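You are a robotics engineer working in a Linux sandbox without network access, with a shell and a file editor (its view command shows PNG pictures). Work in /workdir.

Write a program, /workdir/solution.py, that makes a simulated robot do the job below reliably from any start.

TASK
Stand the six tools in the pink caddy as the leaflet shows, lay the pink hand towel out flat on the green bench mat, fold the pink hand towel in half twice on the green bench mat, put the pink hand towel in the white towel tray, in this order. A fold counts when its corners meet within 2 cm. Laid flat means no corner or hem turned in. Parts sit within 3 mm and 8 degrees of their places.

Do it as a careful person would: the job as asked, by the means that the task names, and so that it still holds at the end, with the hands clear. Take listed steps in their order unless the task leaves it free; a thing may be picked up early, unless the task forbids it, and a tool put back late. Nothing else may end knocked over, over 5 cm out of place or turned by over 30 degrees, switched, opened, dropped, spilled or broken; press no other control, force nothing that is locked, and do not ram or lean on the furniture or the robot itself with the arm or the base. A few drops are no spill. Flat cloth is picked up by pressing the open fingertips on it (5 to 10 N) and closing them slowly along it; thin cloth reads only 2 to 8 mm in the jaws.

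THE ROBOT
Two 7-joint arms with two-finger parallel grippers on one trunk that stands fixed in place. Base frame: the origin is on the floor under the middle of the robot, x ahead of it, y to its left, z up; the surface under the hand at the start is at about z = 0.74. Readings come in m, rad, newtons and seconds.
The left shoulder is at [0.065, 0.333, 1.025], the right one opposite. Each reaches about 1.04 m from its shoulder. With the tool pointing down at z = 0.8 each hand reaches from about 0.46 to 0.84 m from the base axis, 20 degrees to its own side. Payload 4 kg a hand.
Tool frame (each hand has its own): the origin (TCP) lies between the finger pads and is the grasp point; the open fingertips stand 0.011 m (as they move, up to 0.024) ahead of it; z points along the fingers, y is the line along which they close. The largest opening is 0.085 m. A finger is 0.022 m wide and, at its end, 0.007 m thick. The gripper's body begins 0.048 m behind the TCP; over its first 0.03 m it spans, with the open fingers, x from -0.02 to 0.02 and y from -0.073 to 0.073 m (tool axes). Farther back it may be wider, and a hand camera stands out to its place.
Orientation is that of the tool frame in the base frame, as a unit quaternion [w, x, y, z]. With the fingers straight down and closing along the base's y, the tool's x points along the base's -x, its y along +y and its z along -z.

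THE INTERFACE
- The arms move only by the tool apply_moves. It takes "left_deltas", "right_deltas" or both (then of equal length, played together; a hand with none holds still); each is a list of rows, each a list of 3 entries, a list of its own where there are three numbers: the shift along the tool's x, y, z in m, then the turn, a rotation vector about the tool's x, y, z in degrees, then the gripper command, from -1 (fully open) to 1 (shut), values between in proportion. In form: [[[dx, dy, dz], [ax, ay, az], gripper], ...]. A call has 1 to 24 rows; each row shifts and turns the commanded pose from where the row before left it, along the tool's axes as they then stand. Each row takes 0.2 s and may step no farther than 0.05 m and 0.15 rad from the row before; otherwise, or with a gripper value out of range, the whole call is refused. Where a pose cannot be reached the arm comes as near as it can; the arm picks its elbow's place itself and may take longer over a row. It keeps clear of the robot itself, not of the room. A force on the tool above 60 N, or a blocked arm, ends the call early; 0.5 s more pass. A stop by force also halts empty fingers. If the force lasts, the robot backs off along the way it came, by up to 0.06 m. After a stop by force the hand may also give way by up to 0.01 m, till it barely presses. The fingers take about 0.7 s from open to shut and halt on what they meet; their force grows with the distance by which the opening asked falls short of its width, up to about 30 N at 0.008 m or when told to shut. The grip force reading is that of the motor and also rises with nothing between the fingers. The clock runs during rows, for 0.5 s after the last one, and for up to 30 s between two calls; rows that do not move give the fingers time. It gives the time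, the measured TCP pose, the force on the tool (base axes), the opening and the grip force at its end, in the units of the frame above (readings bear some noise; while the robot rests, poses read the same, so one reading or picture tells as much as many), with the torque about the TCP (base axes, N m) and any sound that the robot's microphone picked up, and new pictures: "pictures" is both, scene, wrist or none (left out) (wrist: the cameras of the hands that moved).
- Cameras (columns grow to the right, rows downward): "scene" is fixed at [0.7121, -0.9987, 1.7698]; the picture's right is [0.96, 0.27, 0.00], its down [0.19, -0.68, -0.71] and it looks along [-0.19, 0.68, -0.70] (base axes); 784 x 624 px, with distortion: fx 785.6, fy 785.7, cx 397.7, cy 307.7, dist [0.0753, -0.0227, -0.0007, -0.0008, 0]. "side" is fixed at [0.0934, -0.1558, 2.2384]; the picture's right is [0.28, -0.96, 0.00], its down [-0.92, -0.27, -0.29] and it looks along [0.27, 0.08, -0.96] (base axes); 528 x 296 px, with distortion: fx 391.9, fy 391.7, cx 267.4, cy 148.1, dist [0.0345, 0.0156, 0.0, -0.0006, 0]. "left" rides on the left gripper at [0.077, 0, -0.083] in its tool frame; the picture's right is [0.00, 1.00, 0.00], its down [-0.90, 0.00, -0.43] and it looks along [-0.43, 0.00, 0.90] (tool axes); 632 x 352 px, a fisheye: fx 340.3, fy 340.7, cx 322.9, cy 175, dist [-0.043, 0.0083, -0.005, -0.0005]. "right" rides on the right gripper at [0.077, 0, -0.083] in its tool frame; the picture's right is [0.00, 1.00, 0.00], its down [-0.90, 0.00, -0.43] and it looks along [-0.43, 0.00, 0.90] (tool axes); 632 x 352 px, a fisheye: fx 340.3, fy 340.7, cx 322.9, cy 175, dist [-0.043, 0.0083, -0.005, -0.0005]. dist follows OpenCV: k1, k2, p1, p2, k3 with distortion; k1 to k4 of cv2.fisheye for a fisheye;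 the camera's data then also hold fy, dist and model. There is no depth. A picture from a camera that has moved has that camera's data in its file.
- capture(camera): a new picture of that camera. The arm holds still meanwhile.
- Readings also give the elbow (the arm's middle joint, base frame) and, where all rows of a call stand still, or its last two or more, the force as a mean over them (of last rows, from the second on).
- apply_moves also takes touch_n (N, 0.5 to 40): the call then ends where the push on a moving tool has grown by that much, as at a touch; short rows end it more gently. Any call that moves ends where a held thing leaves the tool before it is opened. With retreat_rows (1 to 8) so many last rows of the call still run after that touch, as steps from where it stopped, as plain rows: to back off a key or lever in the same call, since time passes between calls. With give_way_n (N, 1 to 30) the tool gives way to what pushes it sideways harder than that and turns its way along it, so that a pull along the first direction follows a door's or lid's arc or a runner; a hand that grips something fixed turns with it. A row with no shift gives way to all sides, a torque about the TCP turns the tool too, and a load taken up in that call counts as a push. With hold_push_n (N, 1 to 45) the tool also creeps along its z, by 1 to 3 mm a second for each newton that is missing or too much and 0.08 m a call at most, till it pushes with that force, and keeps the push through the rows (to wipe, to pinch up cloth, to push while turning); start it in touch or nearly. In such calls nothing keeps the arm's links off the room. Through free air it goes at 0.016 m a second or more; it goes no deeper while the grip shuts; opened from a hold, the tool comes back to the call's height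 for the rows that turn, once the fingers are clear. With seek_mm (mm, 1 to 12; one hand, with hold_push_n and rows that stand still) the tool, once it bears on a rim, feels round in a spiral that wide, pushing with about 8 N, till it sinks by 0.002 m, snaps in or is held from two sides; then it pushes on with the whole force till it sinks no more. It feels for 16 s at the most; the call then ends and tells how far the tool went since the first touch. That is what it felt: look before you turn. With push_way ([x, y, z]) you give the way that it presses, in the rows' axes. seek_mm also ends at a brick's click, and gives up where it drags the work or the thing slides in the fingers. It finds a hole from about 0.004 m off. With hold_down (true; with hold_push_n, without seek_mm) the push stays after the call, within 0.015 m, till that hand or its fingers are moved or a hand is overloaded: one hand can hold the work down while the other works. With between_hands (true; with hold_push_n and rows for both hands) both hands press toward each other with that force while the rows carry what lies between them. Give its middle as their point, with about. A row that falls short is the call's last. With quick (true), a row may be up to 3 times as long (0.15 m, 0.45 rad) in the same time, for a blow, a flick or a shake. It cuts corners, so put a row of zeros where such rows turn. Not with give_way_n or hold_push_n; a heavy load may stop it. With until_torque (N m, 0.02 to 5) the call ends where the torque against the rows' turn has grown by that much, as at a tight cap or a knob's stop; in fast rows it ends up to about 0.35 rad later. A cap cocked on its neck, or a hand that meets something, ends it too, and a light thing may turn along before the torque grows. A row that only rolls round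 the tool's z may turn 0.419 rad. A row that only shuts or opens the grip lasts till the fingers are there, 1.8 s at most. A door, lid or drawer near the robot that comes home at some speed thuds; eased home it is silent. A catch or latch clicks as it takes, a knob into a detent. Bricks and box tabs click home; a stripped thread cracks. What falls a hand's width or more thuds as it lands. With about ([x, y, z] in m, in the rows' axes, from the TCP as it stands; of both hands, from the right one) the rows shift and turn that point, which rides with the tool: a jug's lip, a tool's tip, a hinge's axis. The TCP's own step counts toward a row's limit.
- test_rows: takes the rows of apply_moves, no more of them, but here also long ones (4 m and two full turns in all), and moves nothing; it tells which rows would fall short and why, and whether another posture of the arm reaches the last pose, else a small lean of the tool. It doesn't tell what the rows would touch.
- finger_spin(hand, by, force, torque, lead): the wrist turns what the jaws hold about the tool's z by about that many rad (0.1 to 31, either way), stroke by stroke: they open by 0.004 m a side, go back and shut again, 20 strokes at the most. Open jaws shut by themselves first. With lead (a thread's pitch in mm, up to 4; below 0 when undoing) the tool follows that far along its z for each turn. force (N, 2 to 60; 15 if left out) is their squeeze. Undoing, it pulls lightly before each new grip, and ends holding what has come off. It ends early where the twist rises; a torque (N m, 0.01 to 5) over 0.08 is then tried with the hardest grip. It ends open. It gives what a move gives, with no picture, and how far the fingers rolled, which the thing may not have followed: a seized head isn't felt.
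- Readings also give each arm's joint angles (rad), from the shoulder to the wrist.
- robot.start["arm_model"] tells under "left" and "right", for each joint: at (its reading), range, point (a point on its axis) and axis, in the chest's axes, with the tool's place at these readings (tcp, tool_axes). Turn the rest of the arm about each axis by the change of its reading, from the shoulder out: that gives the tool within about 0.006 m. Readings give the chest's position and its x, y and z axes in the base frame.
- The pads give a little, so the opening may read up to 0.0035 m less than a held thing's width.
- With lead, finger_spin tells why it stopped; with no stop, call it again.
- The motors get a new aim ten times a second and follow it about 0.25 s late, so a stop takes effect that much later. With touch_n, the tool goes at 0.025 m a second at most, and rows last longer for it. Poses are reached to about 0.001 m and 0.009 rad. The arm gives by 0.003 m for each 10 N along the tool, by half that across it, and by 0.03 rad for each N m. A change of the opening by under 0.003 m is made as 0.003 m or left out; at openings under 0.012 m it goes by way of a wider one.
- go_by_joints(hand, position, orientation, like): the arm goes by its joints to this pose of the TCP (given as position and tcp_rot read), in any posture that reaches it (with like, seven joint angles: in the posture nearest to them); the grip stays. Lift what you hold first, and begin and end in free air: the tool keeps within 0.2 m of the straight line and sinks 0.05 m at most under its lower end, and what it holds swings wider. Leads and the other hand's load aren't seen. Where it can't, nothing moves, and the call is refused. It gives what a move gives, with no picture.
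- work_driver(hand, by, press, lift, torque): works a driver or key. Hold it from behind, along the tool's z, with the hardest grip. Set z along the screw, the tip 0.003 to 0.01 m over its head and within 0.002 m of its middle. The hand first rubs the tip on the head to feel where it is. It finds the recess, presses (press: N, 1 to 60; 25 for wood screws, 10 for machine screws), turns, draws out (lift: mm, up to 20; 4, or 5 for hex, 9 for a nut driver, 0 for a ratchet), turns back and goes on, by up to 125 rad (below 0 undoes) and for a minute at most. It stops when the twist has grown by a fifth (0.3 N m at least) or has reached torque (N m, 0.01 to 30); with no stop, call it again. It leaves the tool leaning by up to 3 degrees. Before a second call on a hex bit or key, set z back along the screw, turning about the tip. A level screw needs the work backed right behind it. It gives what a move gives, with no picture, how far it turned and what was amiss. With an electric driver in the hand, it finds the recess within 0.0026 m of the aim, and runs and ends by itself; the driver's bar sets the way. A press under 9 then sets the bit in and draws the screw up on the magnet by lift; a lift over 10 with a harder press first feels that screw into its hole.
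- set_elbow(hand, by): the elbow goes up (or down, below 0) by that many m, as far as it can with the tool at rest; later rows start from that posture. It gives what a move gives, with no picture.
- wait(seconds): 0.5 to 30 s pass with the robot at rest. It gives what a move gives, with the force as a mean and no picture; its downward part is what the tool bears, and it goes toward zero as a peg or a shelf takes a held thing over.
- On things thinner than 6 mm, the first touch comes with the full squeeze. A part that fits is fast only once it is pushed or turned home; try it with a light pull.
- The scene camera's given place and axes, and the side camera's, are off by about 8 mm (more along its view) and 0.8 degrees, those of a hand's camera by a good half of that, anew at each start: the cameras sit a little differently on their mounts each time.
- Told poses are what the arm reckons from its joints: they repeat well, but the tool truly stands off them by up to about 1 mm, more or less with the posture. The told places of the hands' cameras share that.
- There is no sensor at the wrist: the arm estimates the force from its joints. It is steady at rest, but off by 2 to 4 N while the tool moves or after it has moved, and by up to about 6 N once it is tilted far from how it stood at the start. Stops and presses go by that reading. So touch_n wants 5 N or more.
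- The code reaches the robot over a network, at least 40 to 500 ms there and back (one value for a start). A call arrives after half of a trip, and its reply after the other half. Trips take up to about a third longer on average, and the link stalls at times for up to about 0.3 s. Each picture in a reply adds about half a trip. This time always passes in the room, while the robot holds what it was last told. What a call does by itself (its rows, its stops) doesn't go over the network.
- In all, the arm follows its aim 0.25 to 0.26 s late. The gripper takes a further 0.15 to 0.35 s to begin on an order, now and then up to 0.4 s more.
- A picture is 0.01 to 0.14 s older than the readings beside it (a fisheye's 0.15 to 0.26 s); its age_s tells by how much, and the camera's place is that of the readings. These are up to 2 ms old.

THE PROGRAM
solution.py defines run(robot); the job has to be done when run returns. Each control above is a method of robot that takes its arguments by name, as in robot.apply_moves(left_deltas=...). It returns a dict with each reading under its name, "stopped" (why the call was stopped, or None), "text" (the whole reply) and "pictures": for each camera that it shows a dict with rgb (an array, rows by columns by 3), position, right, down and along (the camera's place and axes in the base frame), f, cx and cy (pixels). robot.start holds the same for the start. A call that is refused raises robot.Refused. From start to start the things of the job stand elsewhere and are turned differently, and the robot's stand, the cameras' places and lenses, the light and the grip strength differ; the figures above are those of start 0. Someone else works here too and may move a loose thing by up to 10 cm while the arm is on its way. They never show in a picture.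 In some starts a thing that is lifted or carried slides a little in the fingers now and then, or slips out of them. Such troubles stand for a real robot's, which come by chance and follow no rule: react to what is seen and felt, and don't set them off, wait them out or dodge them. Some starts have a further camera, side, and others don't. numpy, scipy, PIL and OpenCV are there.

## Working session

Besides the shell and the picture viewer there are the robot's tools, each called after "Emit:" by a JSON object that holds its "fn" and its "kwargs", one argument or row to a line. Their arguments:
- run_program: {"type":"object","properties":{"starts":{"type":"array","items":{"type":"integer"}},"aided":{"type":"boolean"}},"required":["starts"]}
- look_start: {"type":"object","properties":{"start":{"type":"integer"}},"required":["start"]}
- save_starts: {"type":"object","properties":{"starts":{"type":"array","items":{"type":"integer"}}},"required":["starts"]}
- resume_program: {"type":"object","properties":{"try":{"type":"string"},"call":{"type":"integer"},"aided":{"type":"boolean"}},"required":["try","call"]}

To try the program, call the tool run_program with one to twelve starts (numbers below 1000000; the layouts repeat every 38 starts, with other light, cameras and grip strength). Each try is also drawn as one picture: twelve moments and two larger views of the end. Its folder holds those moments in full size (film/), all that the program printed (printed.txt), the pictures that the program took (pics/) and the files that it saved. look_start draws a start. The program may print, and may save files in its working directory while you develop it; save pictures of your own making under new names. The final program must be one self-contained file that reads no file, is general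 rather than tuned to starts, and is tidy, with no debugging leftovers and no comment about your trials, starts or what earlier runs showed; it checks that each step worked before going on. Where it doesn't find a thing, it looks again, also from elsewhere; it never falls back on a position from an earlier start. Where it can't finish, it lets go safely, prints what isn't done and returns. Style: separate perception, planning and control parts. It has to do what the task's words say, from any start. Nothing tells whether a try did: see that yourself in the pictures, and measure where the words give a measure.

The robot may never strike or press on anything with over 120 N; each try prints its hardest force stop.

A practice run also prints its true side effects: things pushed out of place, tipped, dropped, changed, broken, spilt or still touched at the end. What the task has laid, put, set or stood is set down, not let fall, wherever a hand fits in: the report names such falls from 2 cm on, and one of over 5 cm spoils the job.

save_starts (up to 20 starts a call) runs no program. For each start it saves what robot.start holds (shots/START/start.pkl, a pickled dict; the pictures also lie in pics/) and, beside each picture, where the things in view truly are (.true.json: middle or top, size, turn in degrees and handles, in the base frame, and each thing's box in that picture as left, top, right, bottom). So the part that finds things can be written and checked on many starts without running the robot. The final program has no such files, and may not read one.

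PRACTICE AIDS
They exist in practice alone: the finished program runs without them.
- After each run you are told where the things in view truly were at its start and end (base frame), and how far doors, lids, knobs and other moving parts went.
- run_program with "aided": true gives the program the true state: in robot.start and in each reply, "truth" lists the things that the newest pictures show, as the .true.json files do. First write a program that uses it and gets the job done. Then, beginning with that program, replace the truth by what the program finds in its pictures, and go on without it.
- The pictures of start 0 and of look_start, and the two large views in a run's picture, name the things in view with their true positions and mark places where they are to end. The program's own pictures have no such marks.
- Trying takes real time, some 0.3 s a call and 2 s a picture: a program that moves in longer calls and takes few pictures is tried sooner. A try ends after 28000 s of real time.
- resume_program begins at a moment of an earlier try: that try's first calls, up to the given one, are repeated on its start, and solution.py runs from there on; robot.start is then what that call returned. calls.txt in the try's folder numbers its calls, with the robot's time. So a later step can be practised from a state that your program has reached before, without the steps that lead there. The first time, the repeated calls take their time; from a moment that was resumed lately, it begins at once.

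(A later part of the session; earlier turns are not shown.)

```bash
cd /workdir && cat src/e_towel.py
```

```text
# ---------------------------------------------------------------- the towel


class TowelJob:
    """Spreads the towel, folds it twice and puts it in the tray."""

    def __init__(self, bench):
        self.bench, self.rig, self.things = bench, bench.rig, bench.things
        self.view, self.place, self.ways, self.second_way = None, None, [], None
        self.steps_done, self.beginnings = 0, 0

    def arounds(self):
        return {hand: Surroundings(self.rig.arms[hand], self.things) for hand in HANDS}

    @property
    def top(self):
        """The height at which the towel's outline lies."""
        return BENCH_Z + (1, 2, 4)[len(self.ways)] * CLOTH

    def look(self, target=None, eye="left"):
        """The towel as it lies, seen from above."""
        if target is None:
            target = self.things[MAT].p[:2] if self.place is None else self.place[0]
        self.bench.park(other(eye))
        views = []
        for yaw, height in ((180, 0.5), (180, 0.55), (90, 0.5), (270, 0.5)):
            view = self.bench.look_at(eye, target, yaw, height, 8)
            if view is None:
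                continue
            views.append(view)
            outline = towel_outline([view], self.things[MAT], self.top)
            if outline is not None:
                if seen_whole(outline, view):
                    self.view = view
                    return Sheet(outline)
                target = (outline.min(axis=0) + outline.max(axis=0)) / 2
        outline = towel_outline(views, self.things[MAT], self.top) if views else None
        if outline is None:
            raise Setback("the towel was not found")
        self.view = views[-1]
        return Sheet(outline)

    def find_tray(self):
        """Finds the tray in the last view, or else by further looks."""
        mat = self.things[MAT]
        targets = [(mat.p + [0, -0.25, 0], yaw) for yaw in (180, 90, 270)]
        self.things[TRAY] = find_tray(self.view, mat) or self.bench.search(
            "left", lambda view: find_tray(view, mat), targets, "tray")

    def holding(self, hands):
        return [hand for hand in hands if self.rig.width(hand) > 0.0015]

    def pinch(self, poses):
        """Presses the open fingertips on the cloth and closes them along it. False if they were halted."""
        rig = self.rig
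        rig.glide({hand: [pose.raised(0.014)] for hand, pose in poses.items()}, step=0.02)
        rig.glide({hand: [pose.raised(-0.002)] for hand, pose in poses.items()}, step=0.004, touch_n=10)
        rig.set_fingers(poses, None, rows=5, rest=0, hold_push_n=8)
        if not rig.set_fingers(poses, 0.0, rows=5, rest=0, hold_push_n=8):
            return False
        for _ in range(2):
            if self.shift(dict.fromkeys(poses, 0.008 * UP), step=0.004, rest=2):
                break
        return True

    def approach(self, poses, opening, height=HOVER):
        """Brings the open hands over these poses; two of them come the last part together, each from its side."""
        bench, arms = self.bench, self.rig.arms
        self.rig.set_fingers(poses, opening, rest=0)
        bench.park(other(min(poses)))
        for hand in sorted(poses):
            bench.travel(hand, (aside if len(poses) == 2 else above)(arms[hand], poses[hand]))
        self.rig.glide({hand: [above(arms[hand], pose), pose.raised(height)] for hand, pose in poses.items()})

    def take_hold(self, holds):
        """Pinches the towel with each of the hands; one that gets nothing tries again. True if all hold it."""
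        rig, opening, empty = self.rig, opening_of(holds), list(holds)
        for attempt in range(2):
            if attempt:
                rig.set_fingers(empty, opening)
            if not self.pinch({hand: holds[hand].pose for hand in empty}):
                break
            empty = [hand for hand in holds if hand not in self.holding(holds)]
            if not empty:
                return True
        rig.glide({hand: [hold.pose.raised(0.008)] for hand, hold in holds.items()}, step=0.01)
        rig.set_fingers(holds, opening, rows=3)
        self.lift_off(holds)
        return False

    def shift(self, shifts, opening=None, **manner):
        return self.rig.glide({hand: [self.rig.aims[hand].shifted(by)] for hand, by in shifts.items()}, opening, **manner)

    def follow(self, paths, **manner):
        """Takes the hands along the paths; where cloth slides from the fingers, they go on from there."""
        rig, first = self.rig, min(paths)
        for _ in range(4):
            if rig.glide(paths, **manner) or not rig.has_slipped():
                return
            now = rig.pose(first)
            passed = np.argmin([np.linalg.norm(np.r_[pose.p - now.p, 0.1 * now.turn_to(pose)]) for pose in paths[first]])
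            paths = {hand: path[passed:] for hand, path in paths.items()}

    def lift_off(self, hands):
        """Takes the hands up from the cloth; two of them then part."""
        rig = self.rig
        rig.glide({hand: [rig.arms[hand].within_reach(rig.aims[hand].raised(HOVER))] for hand in hands}, step=0.02)
        if len(hands) == 2:
            rig.glide({hand: [place(rig.arms[hand], rig.aims[hand]) for place in (above, aside)] for hand in hands})

    def let_go(self, holds, lay):
        """Wipes the pinched pleat out as the fingers open, or else tips it forward."""
        moves = {hand: lay.leaving(hold.end, hold.pinch.opening) for hand, hold in holds.items()}
        first, second, openings = ({hand: move[k] for hand, move in moves.items()} for k in range(3))
        if lay.wipes:
            self.shift(dict.fromkeys(holds, -0.012 * UP), step=0.004, touch_n=7)
            self.shift(first, max(openings.values()), rows=8, rest=1, hold_push_n=6)
            self.shift(second, step=0.006, hold_push_n=6)
        else:
            self.rig.set_fingers(holds, max(openings.values()), rows=2, rest=2)
            self.shift(first, step=0.008)
            self.shift(second, step=0.008)
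            if isinstance(lay, Stowing):
                self.rig.set_fingers(holds, FULL_OPENING, rest=3)
        self.lift_off(holds)

    def carry(self, holds, lay):
        """Pinches the towel, lifts it, draws it taut and lays it. Gives the thickness that each hand held."""
        rig = self.rig
        self.approach(poses_of(holds), opening_of(holds))
        if not self.take_hold(holds):
            return {}
        widths = {hand: rig.width(hand) for hand in holds}
        points = [hold.pose.to_world(UP * fingertip_reach(0.0)) for hold in holds.values()]
        span = min(np.linalg.norm(points[0] - points[-1]), lay.span)
        self.follow({hand: hold.lifting(lay, span) for hand, hold in holds.items()}, step=0.025, rest=1)
        if lay.span > span + 0.002 and len(self.holding(holds)) == 2:
            if rig.glide({hand: hold.laying(lay, lay.span)[:1] for hand, hold in holds.items()}, step=0.004, touch_n=5):
                span = lay.span
            else:
                tips = [rig.pose(hand).to_world(UP * fingertip_reach(0.0)) for hand in HANDS]
                span = np.linalg.norm(tips[0] - tips[1]) - 0.006
        self.follow({hand: hold.laying(lay, span) for hand, hold in holds.items()}, step=0.025)
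        self.let_go(holds, lay)
        return widths

    def corner_offset(self, hand, corner, way, lay, side, height):
        """How far from its expected place the hand's camera shows a corner at the end that faces the way."""
        return corner_offset(self.rig.look(hand), corner, direction(way), side * direction(lay.way + 90),
                             lay.fold.inset, BENCH_Z + height)

    def turn_over(self, holds, lay):
        """Pinches an edge, carries it over and brushes its hem open; each hand aims by its own camera.

        False if the edge was not where it had been, or could not be gripped.
        """
        rig = self.rig
        self.approach(poses_of(holds), opening_of(holds), 0.105)
        for hand, hold in holds.items():
            side = hold.pinch.side
            corner = hold.pinch.point - lay.fold.hem * direction(lay.way) + side * lay.fold.inset * direction(lay.way + 90)
            offset = self.corner_offset(hand, corner, lay.way + 180, lay, side, lay.fold.thickness)
            if offset is None:
                self.lift_off(holds)
                return False
            hold.pose, lay.starts[side] = hold.pose.shifted(at_height(offset, 0.0)), lay.starts[side] + offset
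        if not self.take_hold(holds):
            return False
        self.follow({hand: hold.laying(lay, lay.span)[:5] for hand, hold in holds.items()}, step=0.018, rest=1)
        for hand, hold in holds.items():
            side = hold.pinch.side
            offset = self.corner_offset(hand, lay.goals[side], lay.way, lay, side, lay.fold.layers * CLOTH)
            if offset is not None:
                lay.goals[side] = lay.goals[side] + offset
        self.follow({hand: hold.laying(lay, lay.span)[5:] for hand, hold in holds.items()}, step=0.018)
        self.let_go(holds, lay)
        return True

    def calibrate(self):
        """Finds how the right hand's camera sits, from views of the mat from three sides."""
        self.bench.park("left")
        views = self.bench.look_round("right", self.things[MAT].p + [-0.07, -0.05, 0], (0, -90, 180), 0.3)
        if len(views) > 1:
            self.rig.mount_errors["right"] = calibrate(views, self.things, [MAT])[0]

    def lies_flat(self, sheet, wavy):
        return (sheet.is_flat(wavy) and off_footprint(MAT, self.things[MAT], sheet.outline).max() < 0.012
                and not has_flap(self.view, sheet, self.top))

    def spread(self, sheet, anew=False):
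        """Takes the towel by one edge after the other till it lies flat on the mat; anew, at least once.

        Where it is folded, only its top layer is taken. Where a carry has changed nothing, one hand lifts
        the corner that was the thinner in the grip.
        """
        idle, facing, self.steps_done = 0, heading(sum(map(direction, self.ways))) if self.ways else 0.0, 0
        for carries in range(14):
            if (carries or not anew) and self.lies_flat(sheet, wavy=carries > 2):
                self.ways, self.steps_done = [], 1
                return sheet
            wish = (self.arounds(), sheet.outline, self.place, facing, 2 ** len(self.ways))
            plan = len(self.ways) < 2 and idle < 1 and plan_spreading(*wish) or plan_drawing_out(*wish)
            if plan is None:
                raise Setback("the towel cannot be gripped where it lies")
            (holds, lay), self.ways = plan, []
            widths = self.carry(holds, lay)
            before, sheet = sheet, self.look()
            unchanged = len(widths) == 2 and abs(sheet.share - before.share) < 0.04
            idle = idle + (0.26 if sheet.share > 0.94 else 1.0) if unchanged else 0
            facing = lay.way + (45 * holds[min(widths, key=widths.get)].pinch.side if idle >= 1 else 180)
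        raise Setback("the towel does not lie flat")

    def fold_once(self, sheet):
        """Folds the flat towel. Gives it as it then lies."""
        for fold in FIRST_FOLDS[:1] + FIRST_FOLDS:
            plan = plan_folding(self.arounds(), sheet, fold)
            if plan is None:
                raise Setback("the towel cannot be folded where it lies")
            (holds, lay), self.second_way = plan
            if self.turn_over(holds, lay):
                self.ways = [lay.way]
                return self.look()
            sheet = self.spread(self.look())
        raise Setback("the towel's hem could not be gripped")

    def fold_again(self, sheet):
        """Folds the once folded towel, if its edge can be gripped. Gives it as it then lies."""
        plans = (plan_second_fold(self.arounds(), sheet, self.ways[0], self.second_way + turn) for turn in (0, 180))
        plan = next(filter(None, plans), None)
        if plan is None:
            raise Setback("the towel cannot be folded a second time where it lies")
        if self.turn_over(*plan):
            self.ways.append(plan[1].way)
        return self.look()

    def corners_meet(self, sheet):
        if not self.ways or not sheet.is_folded(len(self.ways)):
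            return False
        return len(self.ways) == 1 or corner_spread(self.view, sheet, *self.ways[::-1], self.top) < FOLD_TOLERANCE

    def slide(self, hand, path):
        """Presses the open fingertips on the folded towel and moves it along the path."""
        rig = self.rig
        self.approach({hand: path[0]}, FULL_OPENING)
        rig.glide({hand: [path[0].raised(0.022)]}, step=0.02)
        rig.glide({hand: [path[0].raised(-0.004)]}, step=0.004, touch_n=8)
        sunk = path[0].p[2] - rig.aims[hand].p[2]
        self.follow({hand: [pose.raised(-sunk) for pose in path[1:]]}, step=0.012, hold_push_n=6)
        turn = rig.pose(hand).yaw - path[0].yaw
        self.ways = [way + turn for way in self.ways]
        self.lift_off([hand])

    def stow(self, sheet, lined_up):
        """Slides the folded towel before the tray or, once it is lined up there, draws it in. Gives it as it then lies."""
        tray = self.things[TRAY]
        plan = plan_stowing(self.arounds(), sheet, self.ways[1], tray) if lined_up else None
        if plan:
            self.carry(*plan)
            return self.look(tray.p[:2], "right" if tray.p[1] < -0.15 else "left")
        slide = plan_lining_up(self.arounds(), sheet, *self.ways, tray, self.place[0])
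        if slide is None:
            raise Setback("the folded towel cannot be brought to the tray")
        self.slide(*slide)
        return self.look((slide[1][-1].p[:2] + tray.p[:2]) / 2)

    def advance(self, sheet, anew):
        """Does the step that the towel's state calls for. Gives the towel as it then lies."""
        if anew or not self.corners_meet(sheet) or has_flap(self.view, sheet, self.top):
            self.beginnings += 1
            if self.beginnings > 4:
                raise GivenUp("the towel's corners do not come together")
            return self.fold_once(self.spread(sheet, anew))
        if len(self.ways) == 1:
            return self.fold_again(sheet)
        lined_up, self.steps_done = self.steps_done == 2, 2
        return self.stow(sheet, lined_up)

    def is_stowed(self, sheet):
        if len(self.ways) < 2:
            return False
        self.find_tray()
        return off_footprint(TRAY, self.things[TRAY], sheet.outline).max() < 0 and self.corners_meet(sheet)

    def put_back(self):
        """Lowers what is still pinched to the bench and lets go of it."""
        rig = self.rig
        hands = [hand for hand in HANDS if rig.grips(hand)]
        if hands:
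            self.shift({hand: (BENCH_Z + 0.035 - rig.pose(hand).p[2]) * UP for hand in hands}, step=0.01, touch_n=8)
            rig.set_fingers(hands, PINCH_OPENING, rows=3)
            self.lift_off(hands)

    def undone(self):
        return ["laying the towel out flat", "folding it twice", "putting it in the tray"][self.steps_done:]

    def run(self):
        """Goes step by step. A step that fails is tried once more, and then the towel is spread anew."""
        for shape in [shape for shape in self.things if shape.name == "towel"]:
            del self.things[shape]
        self.calibrate()
        sheet, failures = self.look(), 0
        self.things[MAT] = find_mat([self.view]) or self.things[MAT]
        self.find_tray()
        self.place = plan_spread_place(self.things)
        for _ in range(24):
            try:
                sheet, failures = self.advance(sheet or self.look(), failures > 1), 0
                if self.is_stowed(sheet):
                    self.steps_done = 3
                    return
            except GivenUp:
                raise
            except Setback:
                sheet, failures = None, failures + 1
                self.put_back()
        raise Setback("the towel did not get into the tray")
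```

```bash
cd /workdir && cat src/c_towel.py && cat dev/hooks.py && cat dev/lim.py
```

```text
# ---------------------------------------------------------------- the towel's outline

OUTLINE_STEP = 0.002
TOWEL_COLOURS = ("towel", "washed-out towel")

# After one fold and after two: the sides of the outline, how far they may be off, and how deep a dent may be.
FOLDED_FIGURES = {1: ((TOWEL_WIDTH + 0.004, TOWEL_LENGTH / 2 - 0.003), 0.012, 0.014),
                  2: ((TOWEL_LENGTH / 2 + 0.002, TOWEL_WIDTH / 2), 0.019, 0.022)}


def towel_outline(views, mat, z=BENCH_Z + CLOTH):
    """The outline of the towel from above, counterclockwise in even steps, or None."""
    chart = bench_chart(mat, 0.001)
    mask = cv2.GaussianBlur(chart.shows(views, TOWEL_COLOURS, z), (0, 0), 1.0) > 0.5
    contours, _ = cv2.findContours(mask.astype(np.uint8), cv2.RETR_EXTERNAL, cv2.CHAIN_APPROX_NONE)
    if not contours:
        return None
    outline = ndimage.gaussian_filter1d(chart.place(max(contours, key=cv2.contourArea)[:, 0]), 1.5, axis=0, mode="wrap")
    if abs(area_of(outline)) < 0.004:
        return None
    outline = np.r_[outline, outline[:1]][::int(np.sign(area_of(outline)))]
    along = np.r_[0, np.cumsum(np.linalg.norm(np.diff(outline, axis=0), axis=1))]
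    steps = np.arange(0, along[-1], OUTLINE_STEP)
    return np.stack([np.interp(steps, along, outline[:, k]) for k in range(2)], axis=1)


def edge_offset(view, points, outward, z):
    """How far outward of the points the towel ends, or None where the view does not show it."""
    steps = np.arange(-0.035, 0.035, 0.0005)
    lines = at_height(points[:, None] + steps[:, None] * outward, z)
    towel = np.max([view.shows(colour, lines) for colour in TOWEL_COLOURS], axis=0)
    inside, outside = (ndimage.uniform_filter1d(share, 8, axis=1) for share in (towel, view.covers(lines) - towel))
    clarity = inside[:, :-8] + outside[:, 8:]
    found = steps[4:-4][clarity.argmax(axis=1)][clarity.max(axis=1) > 1.6]
    return float(np.median(found)) if len(found) >= 4 else None


def corner_offset(view, corner, endward, sideward, inset, z):
    """How far a corner of the towel lies from where it is expected, or None.

    The end's edge is measured about the inset from the side, the side's edge near the corner.
    """
    spread = np.linspace(-1, 1, 17)[:, None]
    beyond = edge_offset(view, corner - (inset + 0.01 + 0.02 * spread) * sideward, endward, z)
    if beyond is None:
        return None
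    beside = edge_offset(view, corner + (beyond - 0.035 + 0.025 * spread) * endward, sideward, z)
    return None if beside is None else beyond * endward + beside * sideward


def cross(a, b):
    return a[..., 0] * b[..., 1] - a[..., 1] * b[..., 0]


def area_of(outline):
    return cross(outline, np.roll(outline, -1, axis=0)).sum() / 2


def seen_whole(outline, view):
    """Whether the view shows the bench all round the outline."""
    outward = unit(np.roll(outline, -3, axis=0) - np.roll(outline, 3, axis=0))[:, ::-1] * [1, -1]
    return (view.covers(at_height(outline + 0.005 * outward, BENCH_Z)) < 0.5).sum() < 3


def heap_of(outline):
    """The crumpled towel as a thing to keep clear of: its shape and pose."""
    middle = outline.mean(axis=0)
    hull = cv2.convexHull((outline - middle).astype(np.float32))
    section = cv2.approxPolyDP(hull, 0.005, True)[:, 0].astype(float)
    return Shape("towel", [Solid("towel", section, 0, 0.05)]), upright(middle, BENCH_Z, 0)


@dataclass(eq=False)
class Tip:
    """A point of the outline that stands out, and the headings in which the outline comes and goes."""
    point: np.ndarray
    coming: float
    going: float

    @property
    def angle(self):
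        return 180 - wrap(self.going - self.coming)

    @property
    def outward(self):
        return self.coming + wrap(self.going - self.coming) / 2 - 90


def tips_of(outline):
    def ahead(steps):
        return np.roll(outline, -steps, axis=0)

    before, after = unit(outline - ahead(-10)), unit(ahead(10) - outline)
    turn = np.degrees(np.arctan2(cross(before, after), (before * after).sum(axis=1)))
    peaks = np.flatnonzero((turn >= ndimage.maximum_filter1d(turn, 21, mode="wrap")) & (turn > 30))
    return [Tip(outline[k], heading(ahead(-3)[k] - ahead(-16)[k]), heading(ahead(16)[k] - ahead(3)[k])) for k in peaks]


class Sheet:
    """The four-sided figure that fits an outline: its corners, counterclockwise, and how well it fits."""

    def __init__(self, outline):
        self.outline = outline
        corners = cv2.boxPoints(cv2.minAreaRect((outline * 1000).astype(np.float32))).astype(float) / 1000
        self.corners = corners[::int(np.sign(area_of(corners)))]
        for _ in range(3):
            depths = self.depths(outline)
            nearest = np.abs(depths).argmin(axis=1)
            lines = [self.side_line(k, outline[nearest == k]) for k in range(4)]
            self.corners = np.array([p + u * cross(q - p, v) / cross(u, v)
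                                     for (p, u), (q, v) in zip(lines[-1:] + lines, lines)])
        self.dent = np.abs(self.depths(outline).min(axis=1)).max()
        self.bluntness = np.linalg.norm(self.corners[:, None] - outline, axis=-1).min(axis=1)

    @property
    def edges(self):
        return np.roll(self.corners, -1, axis=0) - self.corners

    @property
    def sides(self):
        return np.linalg.norm(self.edges, axis=1)

    @property
    def middle(self):
        return self.corners.mean(axis=0)

    @property
    def share(self):
        """How much of the towel's face the outline encloses."""
        return area_of(self.outline) / (TOWEL_LENGTH * TOWEL_WIDTH)

    def moved(self, middle, turn):
        return Sheet(middle + (self.outline - self.middle) @ rot("z", turn)[:2, :2].T)

    def depths(self, points):
        """How far inside each of the sides the points lie."""
        return cross(unit(self.edges), points[:, None] - self.corners)

    def side_line(self, k, points):
        """A point on the line that fits the points of a side, and its direction."""
        along = unit(self.edges[k])
        if len(points) < 15:
            return self.corners[k], along
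        vx, vy, x, y = cv2.fitLine((points * 1000).astype(np.float32), cv2.DIST_HUBER, 1.0, 0.01, 0.01).ravel()
        fitted = np.array([vx, vy], float)
        return np.array([x, y], float) / 1000, fitted if abs(fitted @ along) > 0.9 else along

    def toward(self, bearing):
        """The number of the side that faces most nearly this way."""
        return int(cross(direction(bearing), unit(self.edges)).argmax())

    def misfit(self, length, width):
        """How far the sides are, at most, from those of such a rectangle."""
        return min(np.abs(self.sides - np.tile(pair, 2)).max() for pair in ((length, width), (width, length)))

    def is_flat(self, wavy):
        """Whether the figure is that of the open towel; with wavy, a ripple may draw an edge in a little."""
        leeway = 0.0035 * wavy
        return (self.misfit(TOWEL_LENGTH, TOWEL_WIDTH) < 0.01 + leeway and self.dent < 0.008 + leeway
                and self.bluntness.max() < 0.008 and self.share > 0.97)

    def is_folded(self, times):
        """Whether the figure is that of the towel after so many folds."""
        sides, leeway, dent = FOLDED_FIGURES[times]
        return self.misfit(*sides) < leeway and max(self.dent, self.bluntness.max()) < dent


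def log_brightness(view, points, z):
    return sample(np.log(view.image.sum(axis=-1) + 10).astype(np.float32), view.project(at_height(points, z)))


def has_flap(view, sheet, z):
    """Whether edges show in the middle of the towel, as those of a corner that is turned in."""
    chart = Chart(sheet.corners.min(axis=0), sheet.corners.max(axis=0), 0.001)
    edges = ndimage.gaussian_gradient_magnitude(log_brightness(view, chart.xy, z), 1.2) > 0.028
    return (sheet.depths(chart.xy[edges]).min(axis=1, initial=1.0) > 0.035).sum() > 30


def corner_spread(view, sheet, open_way, hem_way, z):
    """How far apart the corners of the twice folded towel lie, measured toward its open edge.

    The top layer ends at the innermost drop in brightness. The bottom one is hidden, but the two are one piece.
    """
    k = sheet.toward(open_way)
    at_end = (sheet.edges[k] @ direction(hem_way)) > 0
    corner, crease = sheet.corners[[(k + 1) % 4, (k + 2) % 4] if at_end else [k, k - 1]]
    outward, inward = unit(corner - crease), unit(sheet.edges[k]) * (-1 if at_end else 1)
    steps, depth = np.arange(-0.05, -0.004, 0.001), np.linalg.norm(corner - crease)
    lines = corner + np.arange(0.008, 0.04, 0.001)[:, None, None] * inward + steps[:, None] * outward
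    drop = -ndimage.gaussian_filter(log_brightness(view, lines, z), (2.5, 1.2), order=(0, 1))
    peaks = (drop > 0.011) & (drop >= ndimage.maximum_filter1d(drop, 5, axis=1))
    top = -np.median(np.where(peaks.any(axis=1), steps[peaks.argmax(axis=1)], 0.0))
    return top + max(0.0, 1.7 * (depth - top - TOWEL_WIDTH / 2))


# ---- development logging
import time as _time
_LOG = open("log.txt", "a"); _T = {}; _t0 = _time.time(); _RIG = []
np.set_printoptions(precision=4, suppress=True, linewidth=200)
def log(*a):
    print(f"{_RIG[0].readings['time'] if _RIG else 0:6.1f} {_time.time()-_t0:5.0f}", *a, file=_LOG, flush=True)
def _note(r):
    for x in r.get("truth") or []: _T[x["name"]] = x
_NAMES = {"caddy": "manicure caddy", "parts board": "left manicure caddy parts board"}
def _tr(shape):
    x = _T.get(_NAMES.get(shape.name, shape.name))
    return "" if not x or "centre" not in x else f"TRUE {x['centre']} yaw {x.get('yaw')} tilt {x.get('tilt')} z {x.get('foot_top_z')}"
def _ps(P): return "None" if P is None else f"{P.p} yaw {P.yaw:.1f} z {P.R[:,2].round(3)}"
def _wrap(owner, name, after=None, before=None):
    f = owner[name] if isinstance(owner, dict) else getattr(owner, name)
    def g(*a, **k):
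        if before: before(*a, **k)
        r = f(*a, **k)
        if after: after(r, *a, **k)
        return r
    if isinstance(owner, dict): owner[name] = g
    else: setattr(owner, name, g)
_N = [0]
def _called(r, rig, control, **k):
    L = rig.readings; _note(L); _N[0] += 1
    hands = [h for h in HANDS if h + "_deltas" in k or k.get("hand") == h]
    n = max([len(v) for kk, v in k.items() if kk.endswith("_deltas")] or [0])
    g = {kk: v for kk, v in k.items() if kk in ("touch_n", "hold_push_n", "seek_mm", "quick")}
    extra = [l[:200] for l in L["text"].split("\n") if l and not l.startswith(("left_", "right_", "time", "chest", "left joints", "right joints", "stops so", "hardest"))]
    log(f"  #{_N[0]} {control[:5]} {n or ''} {g or ''}", *[f"| {h[0]} {L[h+'_position']} e={((rig.pose(h).p-rig.aims[h].p)*1e3).round(1)} {np.degrees(rig.aims[h].turn_to(rig.pose(h))).round(1)} F={L[h+'_contact_force']} w={L[h+'_gripper_width']} gf={L[h+'_finger_force']}" for h in hands], (L["stopped"] or "")[:60], [x for x in extra if not x.startswith("stopped in row")] or "")
_wrap(Rig, "call", _called)
def _init(r, rig, robot):
    _RIG[:] = [rig]; _note(robot.start); cap = robot.capture
    def capture(**k):
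        x = cap(**k); _note(x); _N[0] += 1; log(f"  #{_N[0]} capture", k["camera"]); return x
    try: robot.capture = capture
    except Exception as e: log("no capture hook", e)
_wrap(Rig, "__init__", _init)
G = globals()
_QUIET = [0]
def _loud(name, after):
    def before(*a, **k): _QUIET[0] += 1
    def aft(r, *a, **k): _QUIET[0] -= 1; after(r, *a, **k)
    _wrap(G, name, aft, before)
_loud("find_holder", lambda r, sh, *a: log("find", sh.name, _ps(r), _tr(sh)))
_loud("find_tool", lambda r, sh, *a: log("find", sh.name, _ps(r), _tr(sh)))
_wrap(G, "find_mat", lambda r, *a: log("mat", _ps(r)))
_wrap(G, "find_tray", lambda r, *a: log("tray", _ps(r), _T.get("towel tray")))
_wrap(G, "track", lambda r, sh, *a, **k: _QUIET[0] or log("track", sh.name, r[1].met, "/", r[1].expected, (r[1].values * 1000).round(1), _ps(r[0]), _tr(sh)))
_wrap(G, "calibrate", lambda r, *a, **k: log("calibrate", (r[2].values * 1000).round(1), r[2].met, "/", r[2].expected))
def _held(r, tool, held, hand, view, others, tipped):
    x = _T.get(tool.name) or {}
    def e(P): return None if P is None or not x else ((np.array(x["centre"]) - (hand @ P).to_world(UP * tool.height / 2)) * 1e3).round(1)
    log("INHAND", tool.name, "true-nominal", e(held), "true-fit", e(r), "fit tip", r and np.degrees(held.turn_to(r)).round(0), "tilt", x.get("tilt"), "yaw", x and round(wrap(x["yaw"] - (hand @ held).yaw, tool.symmetry), 1))
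    _dump("held", tool=tool.name, held=(held.p, held.R), hand=(hand.p, hand.R), view=view.src)
_wrap(G, "find_held", _held)
_wrap(G, "seen_at", lambda r, sh, *a: r is not None and r < 0.7 and log("seen_at", sh.name, "%.2f" % r))
_wrap(G, "plan_seating", lambda r, a, tool, *_: log("plan", tool.name, r))
_wrap(G, "plan_relay", lambda r, a, tool, pose: log("relay", tool.name, r and (r[0], _ps(r[1]))))
_wrap(G, "plan_route", lambda r, *a: (r is None or r.gap < 0.012) and log("route gap", r and r.gap))
def _sb(self, *a): Exception.__init__(self, *a); log("SETBACK", *a)
Setback.__init__ = _sb

import pickle as _pk
def _viewed(r, rig, camera, picture): r.src = (dict(picture), rig.mount_errors.get(camera), rig.greys.get(camera), rig.width(camera) if camera in HANDS else None, (rig.pose(camera).p, rig.pose(camera).R) if camera in HANDS else None)
_wrap(Rig, "view", _viewed)
def _dump(kind, **k):
    with open(f"d{_N[0]:03d}_{kind}.pkl", "wb") as f: _pk.dump(dict(k, truth=dict(_T)), f)

def _towel(tag=""):
    x = _T.get("pink hand towel") or {}
    c = np.array(x.get("own_corners", np.zeros((4, 3))))
    d = lambda i, j: int(round(np.linalg.norm(c[i] - c[j]) * 1e3))
    log("TOWEL", tag, (c * 1000).round().astype(int).tolist(), "sides", [d(i, (i + 1) % 4) for i in range(4)], "diag", [d(0, 2), d(1, 3)], "open", x.get("lies_open"), "top", x.get("top_z"))
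def _looked(r, job, *a, **k):
    s = r; r = s.outline; _towel("look")
    log("SHEET", (s.corners * 1000).round().astype(int).tolist(), "sides", (s.sides * 1000).round(), "dent %.1f" % (s.dent * 1e3), "blunt", (s.bluntness * 1000).round(), "area %.3f" % (area_of(r) / TOWEL_LENGTH / TOWEL_WIDTH))
    _dump("towel", view=job.view.src, outline=r, things={sh.name: (P.p, P.R) for sh, P in job.things.items()}, place=job.place, ways=list(job.ways))
_wrap(TowelJob, "look", _looked)
def _carry(job, holds, lay, *a, **k):
    fold = isinstance(lay, Turnover)
    log("CARRY", *[f"{h} {H.pose.p} yaw {wrap(H.pose.yaw+180):.0f} cost {H.cost:.1f}" for h, H in holds.items()], "way", lay.way + 180 * isinstance(lay, Stowing), "kind", ("F" if fold else "L") + str(next(iter(holds.values())).pinch.layers))
    _dump("carry", holds={h: (H.pose.p, H.pose.R) for h, H in holds.items()})
_wrap(TowelJob, "carry", None, _carry); _wrap(TowelJob, "turn_over", None, _carry)
_wrap(TowelJob, "slide", None, lambda job, hand, path: log("CARRY", hand, "way", job.ways[1] + wrap(path[-1].yaw - path[0].yaw), "kind S4"))
def _co(r, view, corner, endward, sideward, inset, z):
    x = _T.get("pink hand towel") or {}; c = np.array(x.get("own_corners", np.zeros((4, 3))))[:, :2]
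    near = c[np.linalg.norm(c - corner, axis=1) < 0.045]; M = np.array([endward, sideward])
    log("CORNER", None if r is None else (M @ r * 1e3).round(1), "true", ((near - corner) @ M.T * 1e3).round(1).tolist())
    _dump("corner", view=view.src, args=(corner, endward, sideward, inset, z))
_wrap(G, "corner_offset", _co)
_wrap(G, "calibrate", lambda r, views, things, *a, **k: _dump("calib", views=[v.src for v in views], things={sh.name: (P.p, P.R) for sh, P in things.items()}, error=r[0]))
_wrap(G, "corner_spread", lambda r, *a: log("VERDICT est%.0f" % (r * 1e3)))
_wrap(G, "has_flap", lambda r, *a: r and log("VERDICT flap"))
_wrap(Sheet, "is_folded", lambda r, s, n: r or log("VERDICT notfolded", n))
def _limit(rig, *a, **k):
    if _time.time() - _t0 > 3300: raise GivenUp("time")
_wrap(Rig, "call", None, _limit)
```

```bash
cd /workdir && cat src/e_tools.py src/c_fit.py
```

```text
# ---------------------------------------------------------------- filling the caddy


class CaddyJob:
    """Stands the tools in the caddy, with the left hand."""

    hand = "left"

    def __init__(self, bench):
        self.bench, self.rig, self.things = bench, bench.rig, bench.things
        self.seated, self.grip_width, self.opening, self.picked_at = [], 0.0, 0.0, None

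    # Finding the things

    def places_to_look(self):
        mat = self.things[MAT].p
        return [(mat + [x, y, 0], yaw) for x, y, yaw in
                [(0, 0.33, 180), (-0.1, 0.33, 90), (0.1, 0.33, 150), (-0.1, 0.1, 180), (0, 0.48, 90), (0.05, -0.1, 180)]]

    def find_holders(self):
        """Looks from one place after another till the caddy and the board have each been seen whole."""
        missing, places, yaws = [CADDY, BOARD], self.places_to_look(), [90, 180, 135, 45]
        while missing and places:
            view = self.bench.look_at(self.hand, *places.pop(0), 0.42, 12)
            for shape in list(missing) if view else []:
                pose = find_holder(shape, [view], without(self.things, *TOOLS) | {MAT: self.things[MAT]})
                if pose is None:
                    continue
                self.things[shape] = pose
                if shows_both_ends(view, shape, pose) or not yaws:
                    missing.remove(shape)
                else:
                    places.insert(0, (pose.p, yaws.pop(0)))
        if missing:
            raise Setback(f"the {missing[0].name} was not found")
        self.things.update({tool: socket(tool, CADDY, self.things[CADDY]) for tool in self.seated})

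    def calibrate(self):
        """Finds how the hand's camera sits, from views of the caddy from three sides."""
        for height in (0.25, 0.29):
            views = self.bench.look_round(self.hand, self.things[CADDY].p, (180, 100, 20), height)
            error, poses, fit = calibrate(views, self.things, [CADDY, MAT])
            if len(views) > 1 and fit.share > 0.5:
                self.rig.mount_errors[self.hand] = error
                self.things.update(poses)
                return
            self.find_holders()
        raise Setback("the hand's camera could not be set against the caddy")

    def find_tools(self):
        """Finds the board and all tools that are not yet in the caddy."""
        missing = [tool for tool in TOOLS if tool not in self.seated]
        for tool in missing:
            self.things.pop(tool, None)
        middles = [self.things[BOARD].p, self.things[CADDY].p] + [place for place, _ in self.places_to_look()[:4]]
        for k, middle in enumerate(middles):
            views = self.bench.look_round(self.hand, middle, (20, 100, 180)[::1 if k % 2 == 0 else -1], 0.33)
            if k == 0:
                board = find_holder(BOARD, views, self.things)
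                self.things[BOARD] = self.things[BOARD] if board is None else board
            for tool in list(missing):
                pose = find_tool(tool, views, self.things)
                if pose is not None:
                    self.things[tool] = pose
                    missing.remove(tool)
            if not missing:
                return
        raise Setback(f"the {missing[0].name} was not found")

    def scene(self):
        """The things on the bench and the one in the hand."""
        hand = self.rig.pose(self.hand)
        return self.things | {tool: hand @ held for tool, held in self.bench.held[self.hand].items()}

    def is_in(self, holder, tool):
        return tool in self.things and stands_in(tool, self.things[tool], holder, self.things)

    def holder_is_there(self, holder, view, refine=True):
        """Checks that the caddy or the board has not been moved; refines its place and that of the tools in it."""
        pose, fit = track(holder, self.things[holder], [view], self.scene(), leeway=(0.002, 0.002, 0.02))
        if refine and fit.expected >= 60 and fit.share > 0.4:
            self.things.update({tool: socket(tool, holder, pose) for tool in TOOLS if self.is_in(holder, tool)})
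            self.things[holder] = pose
        return fit.expected < 30 or fit.share > (0.25 if refine else 0.08)

    def tool_is_there(self, tool, view, refine=True):
        """Checks that a tool has not been moved, and refines its place."""
        holder = next((holder for holder in (BOARD, CADDY) if self.is_in(holder, tool)), None)
        if refine and holder and not self.holder_is_there(holder, view):
            return False
        pose, fit = track(tool, self.things[tool], [view], self.scene(), leeway=(0.002, 0.002, 0.02))
        plain = fit.expected >= 30 and fit.share > 0.4
        if plain and refine and not holder:
            self.things[tool] = pose
        clarity = seen_at(tool, self.things[tool], view, self.scene())
        return clarity is None or clarity > 0.55 or (plain and np.linalg.norm(pose.p - self.things[tool].p) < 0.004)

    # Handling one tool

    def pick(self, tool, grip):
        bench, rig, hand = self.bench, self.rig, self.hand
        goal, width, self.opening = grip.on(tool, self.things[tool]), grip.width(tool), grip.opening(tool)
        view = bench.look_at(hand, self.things[tool].to_world(UP * tool.height / 2), wrap(goal.yaw + 180), 0.27)
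        loose = [shape for shape in TOOLS if shape not in self.seated]
        if view and not (self.holder_is_there(BOARD, view, refine=False)
                         and all(self.tool_is_there(shape, view, refine=shape is tool) for shape in loose)):
            raise Setback("something has been moved")
        goal = grip.on(tool, self.things[tool])
        top = self.things[tool].to_world(tool.wireframe)[:, 2].max()
        above = top + 0.012 - lowest({gripper(self.opening): ORIGIN}, goal)
        rig.set_fingers([hand], self.opening, rest=0)
        bench.travel(hand, rig.arms[hand].within_reach(goal.raised(above)))
        if not self.tool_is_there(tool, rig.look(hand)):
            raise Setback(f"the {tool.name} has been moved")
        goal = grip.on(tool, self.things[tool])
        rig.glide({hand: [rig.arms[hand].within_reach(goal.raised(above)), goal]}, step=0.005, touch_n=9)
        if rig.pose(hand).p[2] - goal.p[2] > 0.003:
            raise Setback(f"the fingers met something above the {tool.name}")
        rig.set_fingers([hand], max(0.0, width - 0.01), rows=5, rest=2)
        if not max(0.0005, width * (1 - tool.give) - 0.0037) < rig.width(hand) < width + 0.0015:
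            rig.set_fingers([hand], self.opening)
            bench.rise(hand)
            raise Setback(f"the {tool.name} is not rightly between the pads")
        self.picked_at, self.grip_width = self.things.pop(tool), rig.width(hand)
        centring = goal.R[:, 1] * (goal.R[:, 1] @ (rig.pose(hand).p - goal.p))
        bench.held[hand][tool] = Pose(rig.pose(hand).p, goal.R).inverse() @ self.picked_at.shifted(centring)
        rig.glide({hand: [rig.pose(hand).raised(0.03)]}, step=0.012)

    def look_at_load(self, tool, pushed):
        """Looks how the tool sits in the hand. Gives the view, and whether it showed the tool."""
        rig, hand, load = self.rig, self.hand, self.bench.held[self.hand]
        if rig.width(hand) < self.grip_width - 0.002:
            raise Setback(f"the {tool.name} has slipped out")
        view = rig.look(hand)
        held = find_held(tool, load[tool], rig.pose(hand), view, without(self.things), pushed)
        load[tool] = held or load[tool]
        return view, held is not None

    def release(self, tool):
        bench, rig, hand = self.bench, self.rig, self.hand
        self.things[tool] = rig.pose(hand) @ bench.held[hand].pop(tool)
        rig.set_fingers([hand], self.opening, rows=3)
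        bench.rise(hand)

    def hand_pose(self, tool, pose):
        """Where the hand has to be for the held tool to have this pose."""
        return pose @ self.bench.held[self.hand][tool].inverse()

    def feel_in(self, tool, seat, holder):
        """Lowers the tool to its seat in a socket, feeling round where it meets the rim. True once it is down."""
        rig, hand, depth = self.rig, self.hand, BENCH_Z + holder.height - seat.p[2]

        def height():
            return self.scene()[tool].p[2] - seat.p[2]

        rig.glide({hand: [self.hand_pose(tool, seat.raised(z)) for z in (depth + 0.005, -0.002)]}, step=0.004, touch_n=8)
        if height() < 0.008:
            return True
        down = (rig.pose(hand).R.T @ -UP).tolist()
        rig.set_fingers([hand], None, rows=4, rest=0, hold_push_n=10, seek_mm=4, push_way=down)
        if 0.003 < height() < depth - 0.003:
            rig.glide({hand: [rig.pose(hand).raised(-height() - 0.002)]}, step=0.004, touch_n=12)
        if height() > 0.012:
            return False
        shown = self.look_at_load(tool, pushed=True)[1]
        return shown and height() < 0.012 and self.scene()[tool].R[2, 2] > math.cos(math.radians(6))

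    def lift_out(self, tool, holder):
        """Raises the held tool clear of the caddy or the board."""
        rise = BENCH_Z + holder.height + 0.012 - self.scene()[tool].p[2]
        self.rig.glide({self.hand: [self.rig.pose(self.hand).raised(max(rise, 0.005))]}, step=0.01)

    def seat(self, tool, turn):
        """Stands the held tool in its socket in the caddy."""
        bench, hand = self.bench, self.hand

        def seat():
            return seat_in_caddy(tool, self.things[CADDY], turn)

        for attempt in range(4):
            over = self.hand_pose(tool, seat().raised(SOCKET_DEPTH))
            bench.travel(hand, bench.around(hand).ascent(over, bench.load(hand))[-1])
            if not self.holder_is_there(CADDY, self.look_at_load(tool, attempt > 0)[0]):
                self.find_holders()
                continue
            bench.travel(hand, self.hand_pose(tool, seat().raised(SOCKET_DEPTH + 0.012)))
            if self.holder_is_there(CADDY, self.look_at_load(tool, attempt > 0)[0]):
                if self.feel_in(tool, seat(), CADDY):
                    return self.release(tool)
                self.lift_out(tool, CADDY)
        raise Setback(f"the {tool.name} does not go into its socket")

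    def set_down(self, tool, rest):
        """Sets the held tool down on the bench, or back into the board."""
        bench, rig, hand = self.bench, self.rig, self.hand
        bench.travel(hand, self.hand_pose(tool, rest.raised(0.035)))
        if stands_in(tool, rest, BOARD, self.things):
            self.feel_in(tool, rest, BOARD)
        else:
            rig.glide({hand: [self.hand_pose(tool, rest.raised(-0.003))]}, step=0.003, touch_n=6)
        self.release(tool)

    def confirm_seated(self, tool):
        """Looks whether the tool stands in its socket."""
        self.rig.set_fingers([self.hand], FULL_OPENING, rest=2)
        self.things[tool] = socket(tool, CADDY, self.things[CADDY])
        if not self.tool_is_there(tool, self.rig.look(self.hand)):
            raise Setback(f"the {tool.name} does not stand in its socket")

    def move_on(self, tool, tried):
        """Takes the tool to its socket, or to a place from which it can go there."""
        around = self.bench.around(self.hand, tool)
        plan = plan_seating(around, tool, self.things[tool], tried) or plan_seating(around, tool, self.things[tool])
        if plan is None:
            relay = plan_relay(around, tool, self.things[tool])
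            if relay is None:
                raise Setback(f"the {tool.name} cannot be gripped where it is")
            self.pick(tool, relay[0])
            self.set_down(tool, relay[1])
        else:
            tried.append(plan)
            self.pick(tool, plan[0])
            self.seat(tool, plan[1])
            self.confirm_seated(tool)

    def stand(self, tool):
        tried, trouble = [], None
        for _ in range(7):
            try:
                if trouble or tool not in self.things:
                    self.start_afresh()
                    trouble = None
                if not self.is_in(CADDY, tool):
                    self.move_on(tool, tried)
                if self.is_in(CADDY, tool):
                    return self.seated.append(tool)
            except Setback as setback:
                trouble = setback
        raise trouble or Setback(f"the {tool.name} did not get to its socket")

    def put_back(self):
        """Sets what is still in the hand down where it came from."""
        held = self.bench.held[self.hand]
        if not self.rig.grips(self.hand):
            held.clear()
        for tool in list(held):
            self.set_down(tool, self.picked_at)

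    def start_afresh(self):
        self.put_back()
        self.bench.rise(self.hand)
        self.find_holders()
        self.find_tools()

    def strays(self):
        """The tools that a look at the filled caddy from the side does not show in it."""
        caddy = self.things[CADDY]
        yaws = sorted((caddy.yaw + 90, caddy.yaw - 90), key=lambda yaw: abs(wrap(yaw - 150))) + [180, 90]
        view = next(filter(None, (self.bench.look_at(self.hand, caddy.p, yaw, 0.27, -10) for yaw in yaws)), None)
        if view is None or not self.holder_is_there(CADDY, view):
            return TOOLS
        return [tool for tool in TOOLS if not self.tool_is_there(tool, view, refine=False)]

    def undone(self):
        return [f"standing the {tool.name} in the caddy" for tool in TOOLS if tool not in self.seated]

    def run(self):
        self.bench.park(other(self.hand))
        self.find_holders()
        self.calibrate()
        self.find_tools()
        for tool in TOOLS:
            self.stand(tool)
        strays = self.strays()
        for tool in strays:
            self.seated.remove(tool)
            del self.things[tool]
        for tool in strays:
            self.stand(tool)


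# ---------------------------------------------------------------- fitting models to edges


@dataclass
class Sighting:
    """One thing in one view: where it is thought to be, and what may stand before it."""
    view: View
    shape: Shape
    pose: Pose
    others: dict = field(default_factory=dict)
    camera: Pose = None
    by_colour: bool = True


def in_sight(points, eye, things, swell=0.0):
    """Which of the points are hidden by none of the things (shapes with their poses)."""
    shown = np.ones(len(points), bool)
    for shape, pose in things.items():
        shown &= ~shape.hides(pose.to_local(eye), pose.to_local(points), swell)
    return shown


def expected_edges(sighting):
    """The visible edges of a thing: points, directions, colour, a point on their inner side, and kind."""
    shape, pose, camera = sighting.shape, sighting.pose, sighting.camera or sighting.view.pose
    eye = pose.to_local(camera.p)
    edges = []
    lines = [(solid, solid.outline(eye, shape.spacing), "outline") for solid in shape.solids]
    if getattr(shape, "creased", None):
        lines.append((shape.creased, shape.creased.creases(eye, shape.spacing / 2), "crease"))
    for solid, (points, along), kind in lines:
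        shown = in_sight(pose.to_world(points), camera.p, sighting.others, 0.0005)
        for other in shape.solids:
            if other is not solid:
                shown &= ~other.hides(eye, points, -0.0004)
        edges.append((points[shown], along[shown], solid.colour, solid.centre, kind))
    for rim in shape.holes:
        points, along = points_along(rim, np.roll(rim, -1, axis=0), 0.002)
        shown = in_sight(pose.to_world(points), camera.p, sighting.others, 0.0015)
        edges.append((points[shown], along[shown], shape.solids[0].colour, rim.mean(axis=0), "hole"))
    return [edge for edge in edges if len(edge[0])]


def measure_edges(sighting, reach):
    """Seeks each expected edge point across its edge, up to reach pixels away.

    Gives the points in the thing's frame, their normals in the picture, where along these each
    was found, and how clearly (0 to 1).
    """
    view, pose = sighting.view, sighting.pose
    steps = np.arange(-reach - 2.5, reach + 2.51, 0.5)
    found = [(np.zeros((0, 3)), np.zeros((0, 2)), np.zeros(0), np.zeros(0))]
    for points, along, colour, middle, kind in expected_edges(sighting):
        pixels = view.project(pose.to_world(points), sighting.camera)
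        tangent = unit(view.project(pose.to_world(points + 1e-4 * along), sighting.camera) - pixels)
        normal = tangent[:, ::-1] * [1, -1]
        inward = view.project(pose.to_world(points + 0.01 * (middle - points)), sighting.camera) - pixels
        normal *= np.where(((normal * inward).sum(axis=1) > 0) == (kind == "hole"), 1, -1)[:, None]
        keep = np.min([sample(view.usable, pixels + t * normal) for t in (-3, 3)], axis=0) > 0.99
        if not keep.any():
            continue
        points, pixels, tangent, normal = points[keep], pixels[keep], tangent[keep], normal[keep]
        line = pixels[:, None] + steps[:, None] * normal[:, None]
        profile = np.mean([sample(view.image, line + t * tangent[:, None]) for t in (-1, 0, 1)], axis=0)
        change = profile[:, 6:-4] - profile[:, 4:-6]
        level = profile[:, :-10].mean(axis=-1) + profile[:, 10:].mean(axis=-1) + 30
        match = colour_match(view.tones(profile), colour)
        if not sighting.by_colour:
            slope, gate = np.linalg.norm(change, axis=-1), 1.0
        elif kind == "hole":
            slope, gate = np.maximum(-change.mean(axis=-1), 0), match[:, :-10]
        elif kind == "crease":
            slope, gate = np.linalg.norm(change, axis=-1), match[:, :-10] * match[:, 10:]
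        else:
            slope, gate = np.linalg.norm(change, axis=-1), match[:, :-10] * (1 - match[:, 10:])
        peak = slope >= ndimage.maximum_filter1d(slope, 3, axis=1, mode="constant", cval=np.inf)
        clarity = np.minimum(slope / level / 0.02, 4.0) * gate * peak
        best = np.argmax(clarity * np.exp(-0.5 * (steps[5:-5] / reach) ** 2), axis=1).clip(1, slope.shape[1] - 2)
        rows = np.arange(len(best))
        before, top, after = (slope[rows, best + k] for k in (-1, 0, 1))
        offset = steps[5:-5][best] + 0.25 * np.clip((after - before) / (2 * top - before - after + 1e-6), -1, 1)
        found.append((points, normal, (pixels * normal).sum(axis=1) + offset, np.minimum(clarity[rows, best], 1.0)))
    return [np.concatenate(column) for column in zip(*found)]


def edge_evidence(sighting, poses, blur=1, lengthwise=0.4):
    """How clearly (0 to 1) the picture shows the thing's edges at each of these poses.

    Edges along the thing's length count for less, as they tell less.
    """
    view, edges = sighting.view, expected_edges(sighting) or [(np.zeros((1, 3)), UP[None])]
    points, along = (np.vstack([edge[k] for edge in edges]) for k in (0, 1))
    weight = np.where(np.abs(along[:, 2]) < 0.5, 1.0, lengthwise)
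    pixels, ahead = (view.project([pose.to_world(p) for pose in poses]) for p in (points, points + 1e-4 * along))
    tangent = unit(ahead - pixels)
    normal = tangent[..., ::-1] * [1, -1]
    before, after = (np.mean([sample(view.image, pixels + side * normal + t * tangent) for t in (-1.5, 0, 1.5)], axis=0)
                     for side in (-blur, blur))
    clarity = np.minimum(np.linalg.norm(after - before, axis=-1) / (before + after + 30).mean(axis=-1) / 0.08, 1)
    weight = weight * sample(view.usable, pixels)
    return (clarity * weight).sum(axis=1) / (weight.sum(axis=1) + 2)


@dataclass
class Fit:
    """The unknowns that were found, and how many edge points were expected and were met."""
    values: np.ndarray
    expected: int
    met: int

    @property
    def share(self):
        return self.met / max(self.expected, 1)


def fit_edges(sightings_for, leeway, reaches=(8, 5, 3, 2)):
    """Finds the unknowns (zero give or take leeway) that lay the expected edges on the seen ones."""
    leeway = np.array(leeway, float)
    x = np.zeros(len(leeway))
    for reach in reaches:
        measured = [measure_edges(sighting, reach) for sighting in sightings_for(x * leeway)]
        clarity = np.concatenate([m[3] for m in measured])

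        def misfit(x):
            return np.concatenate([(s.view.project(s.pose.to_world(points), s.camera) * normal).sum(axis=1) - place
                                   for s, (points, normal, place, _) in zip(sightings_for(x * leeway), measured)])

        error = misfit(x)
        J = np.array([(misfit(x + 1e-3 * e) - error) / 1e-3 for e in np.eye(len(x))]).T
        step = np.zeros(len(x))
        for scale in np.geomspace(reach, max(0.5, reach / 5), 6):
            weight = clarity / (1 + ((error + J @ step) / scale) ** 2) ** 2
            step = -np.linalg.solve(J.T @ (J * weight[:, None]) + np.eye(len(x)), J.T @ (weight * error) + x)
        x = x + step
    return Fit(x * leeway, len(error), int(((np.abs(error + J @ step) < 1.2) & (clarity > 0.3)).sum()))


def slid(pose, values):
    """The pose after a shift (x, y) and a turn in the bench's plane."""
    return Pose(pose.p + [values[0], values[1], 0], rot("z", math.degrees(values[2])) @ pose.R)


def without(things, *shapes):
    return {shape: pose for shape, pose in things.items() if shape not in shapes and shape is not MAT}


def track(shape, pose, views, things, reaches=(8, 5, 3, 2), leeway=(0.004, 0.004, 0.1)):
    """Refines the pose of a thing on the bench. Gives the pose and the fit."""
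    others = without(things, shape)
    if isinstance(shape, Tool) and shape.symmetry == ROUND and pose.R[2, 2] > 0.9:
        leeway = (leeway[0], leeway[1], 1e-4)
    fit = fit_edges(lambda x: [Sighting(view, shape, slid(pose, x), others) for view in views], leeway, reaches)
    return slid(pose, fit.values), fit


def calibrate(views, things, loose, reaches=(14, 10, 7, 5, 3, 2, 2)):
    """Finds how a camera sits off its told place, from the edges of caddy and mat.

    The poses of the loose things are found along with it. Gives the error, these poses and the fit.
    """
    def poses(x):
        return {shape: slid(things[shape], x[6 + 3 * k:]) for k, shape in enumerate(loose)}

    def sightings(x):
        placed = {**things, **poses(x)}
        return [Sighting(view, shape, placed[shape], without(things, shape), view.told.nudged(x[:6]))
                for view in views for shape in (CADDY, MAT)]

    fit = fit_edges(sightings, [0.005] * 3 + [0.01] * 3 + [value for shape in loose for value in (0.01, 0.01, 1e-4 if shape is MAT else 0.03)], reaches)
    return fit.values[:6], poses(fit.values), fit
```

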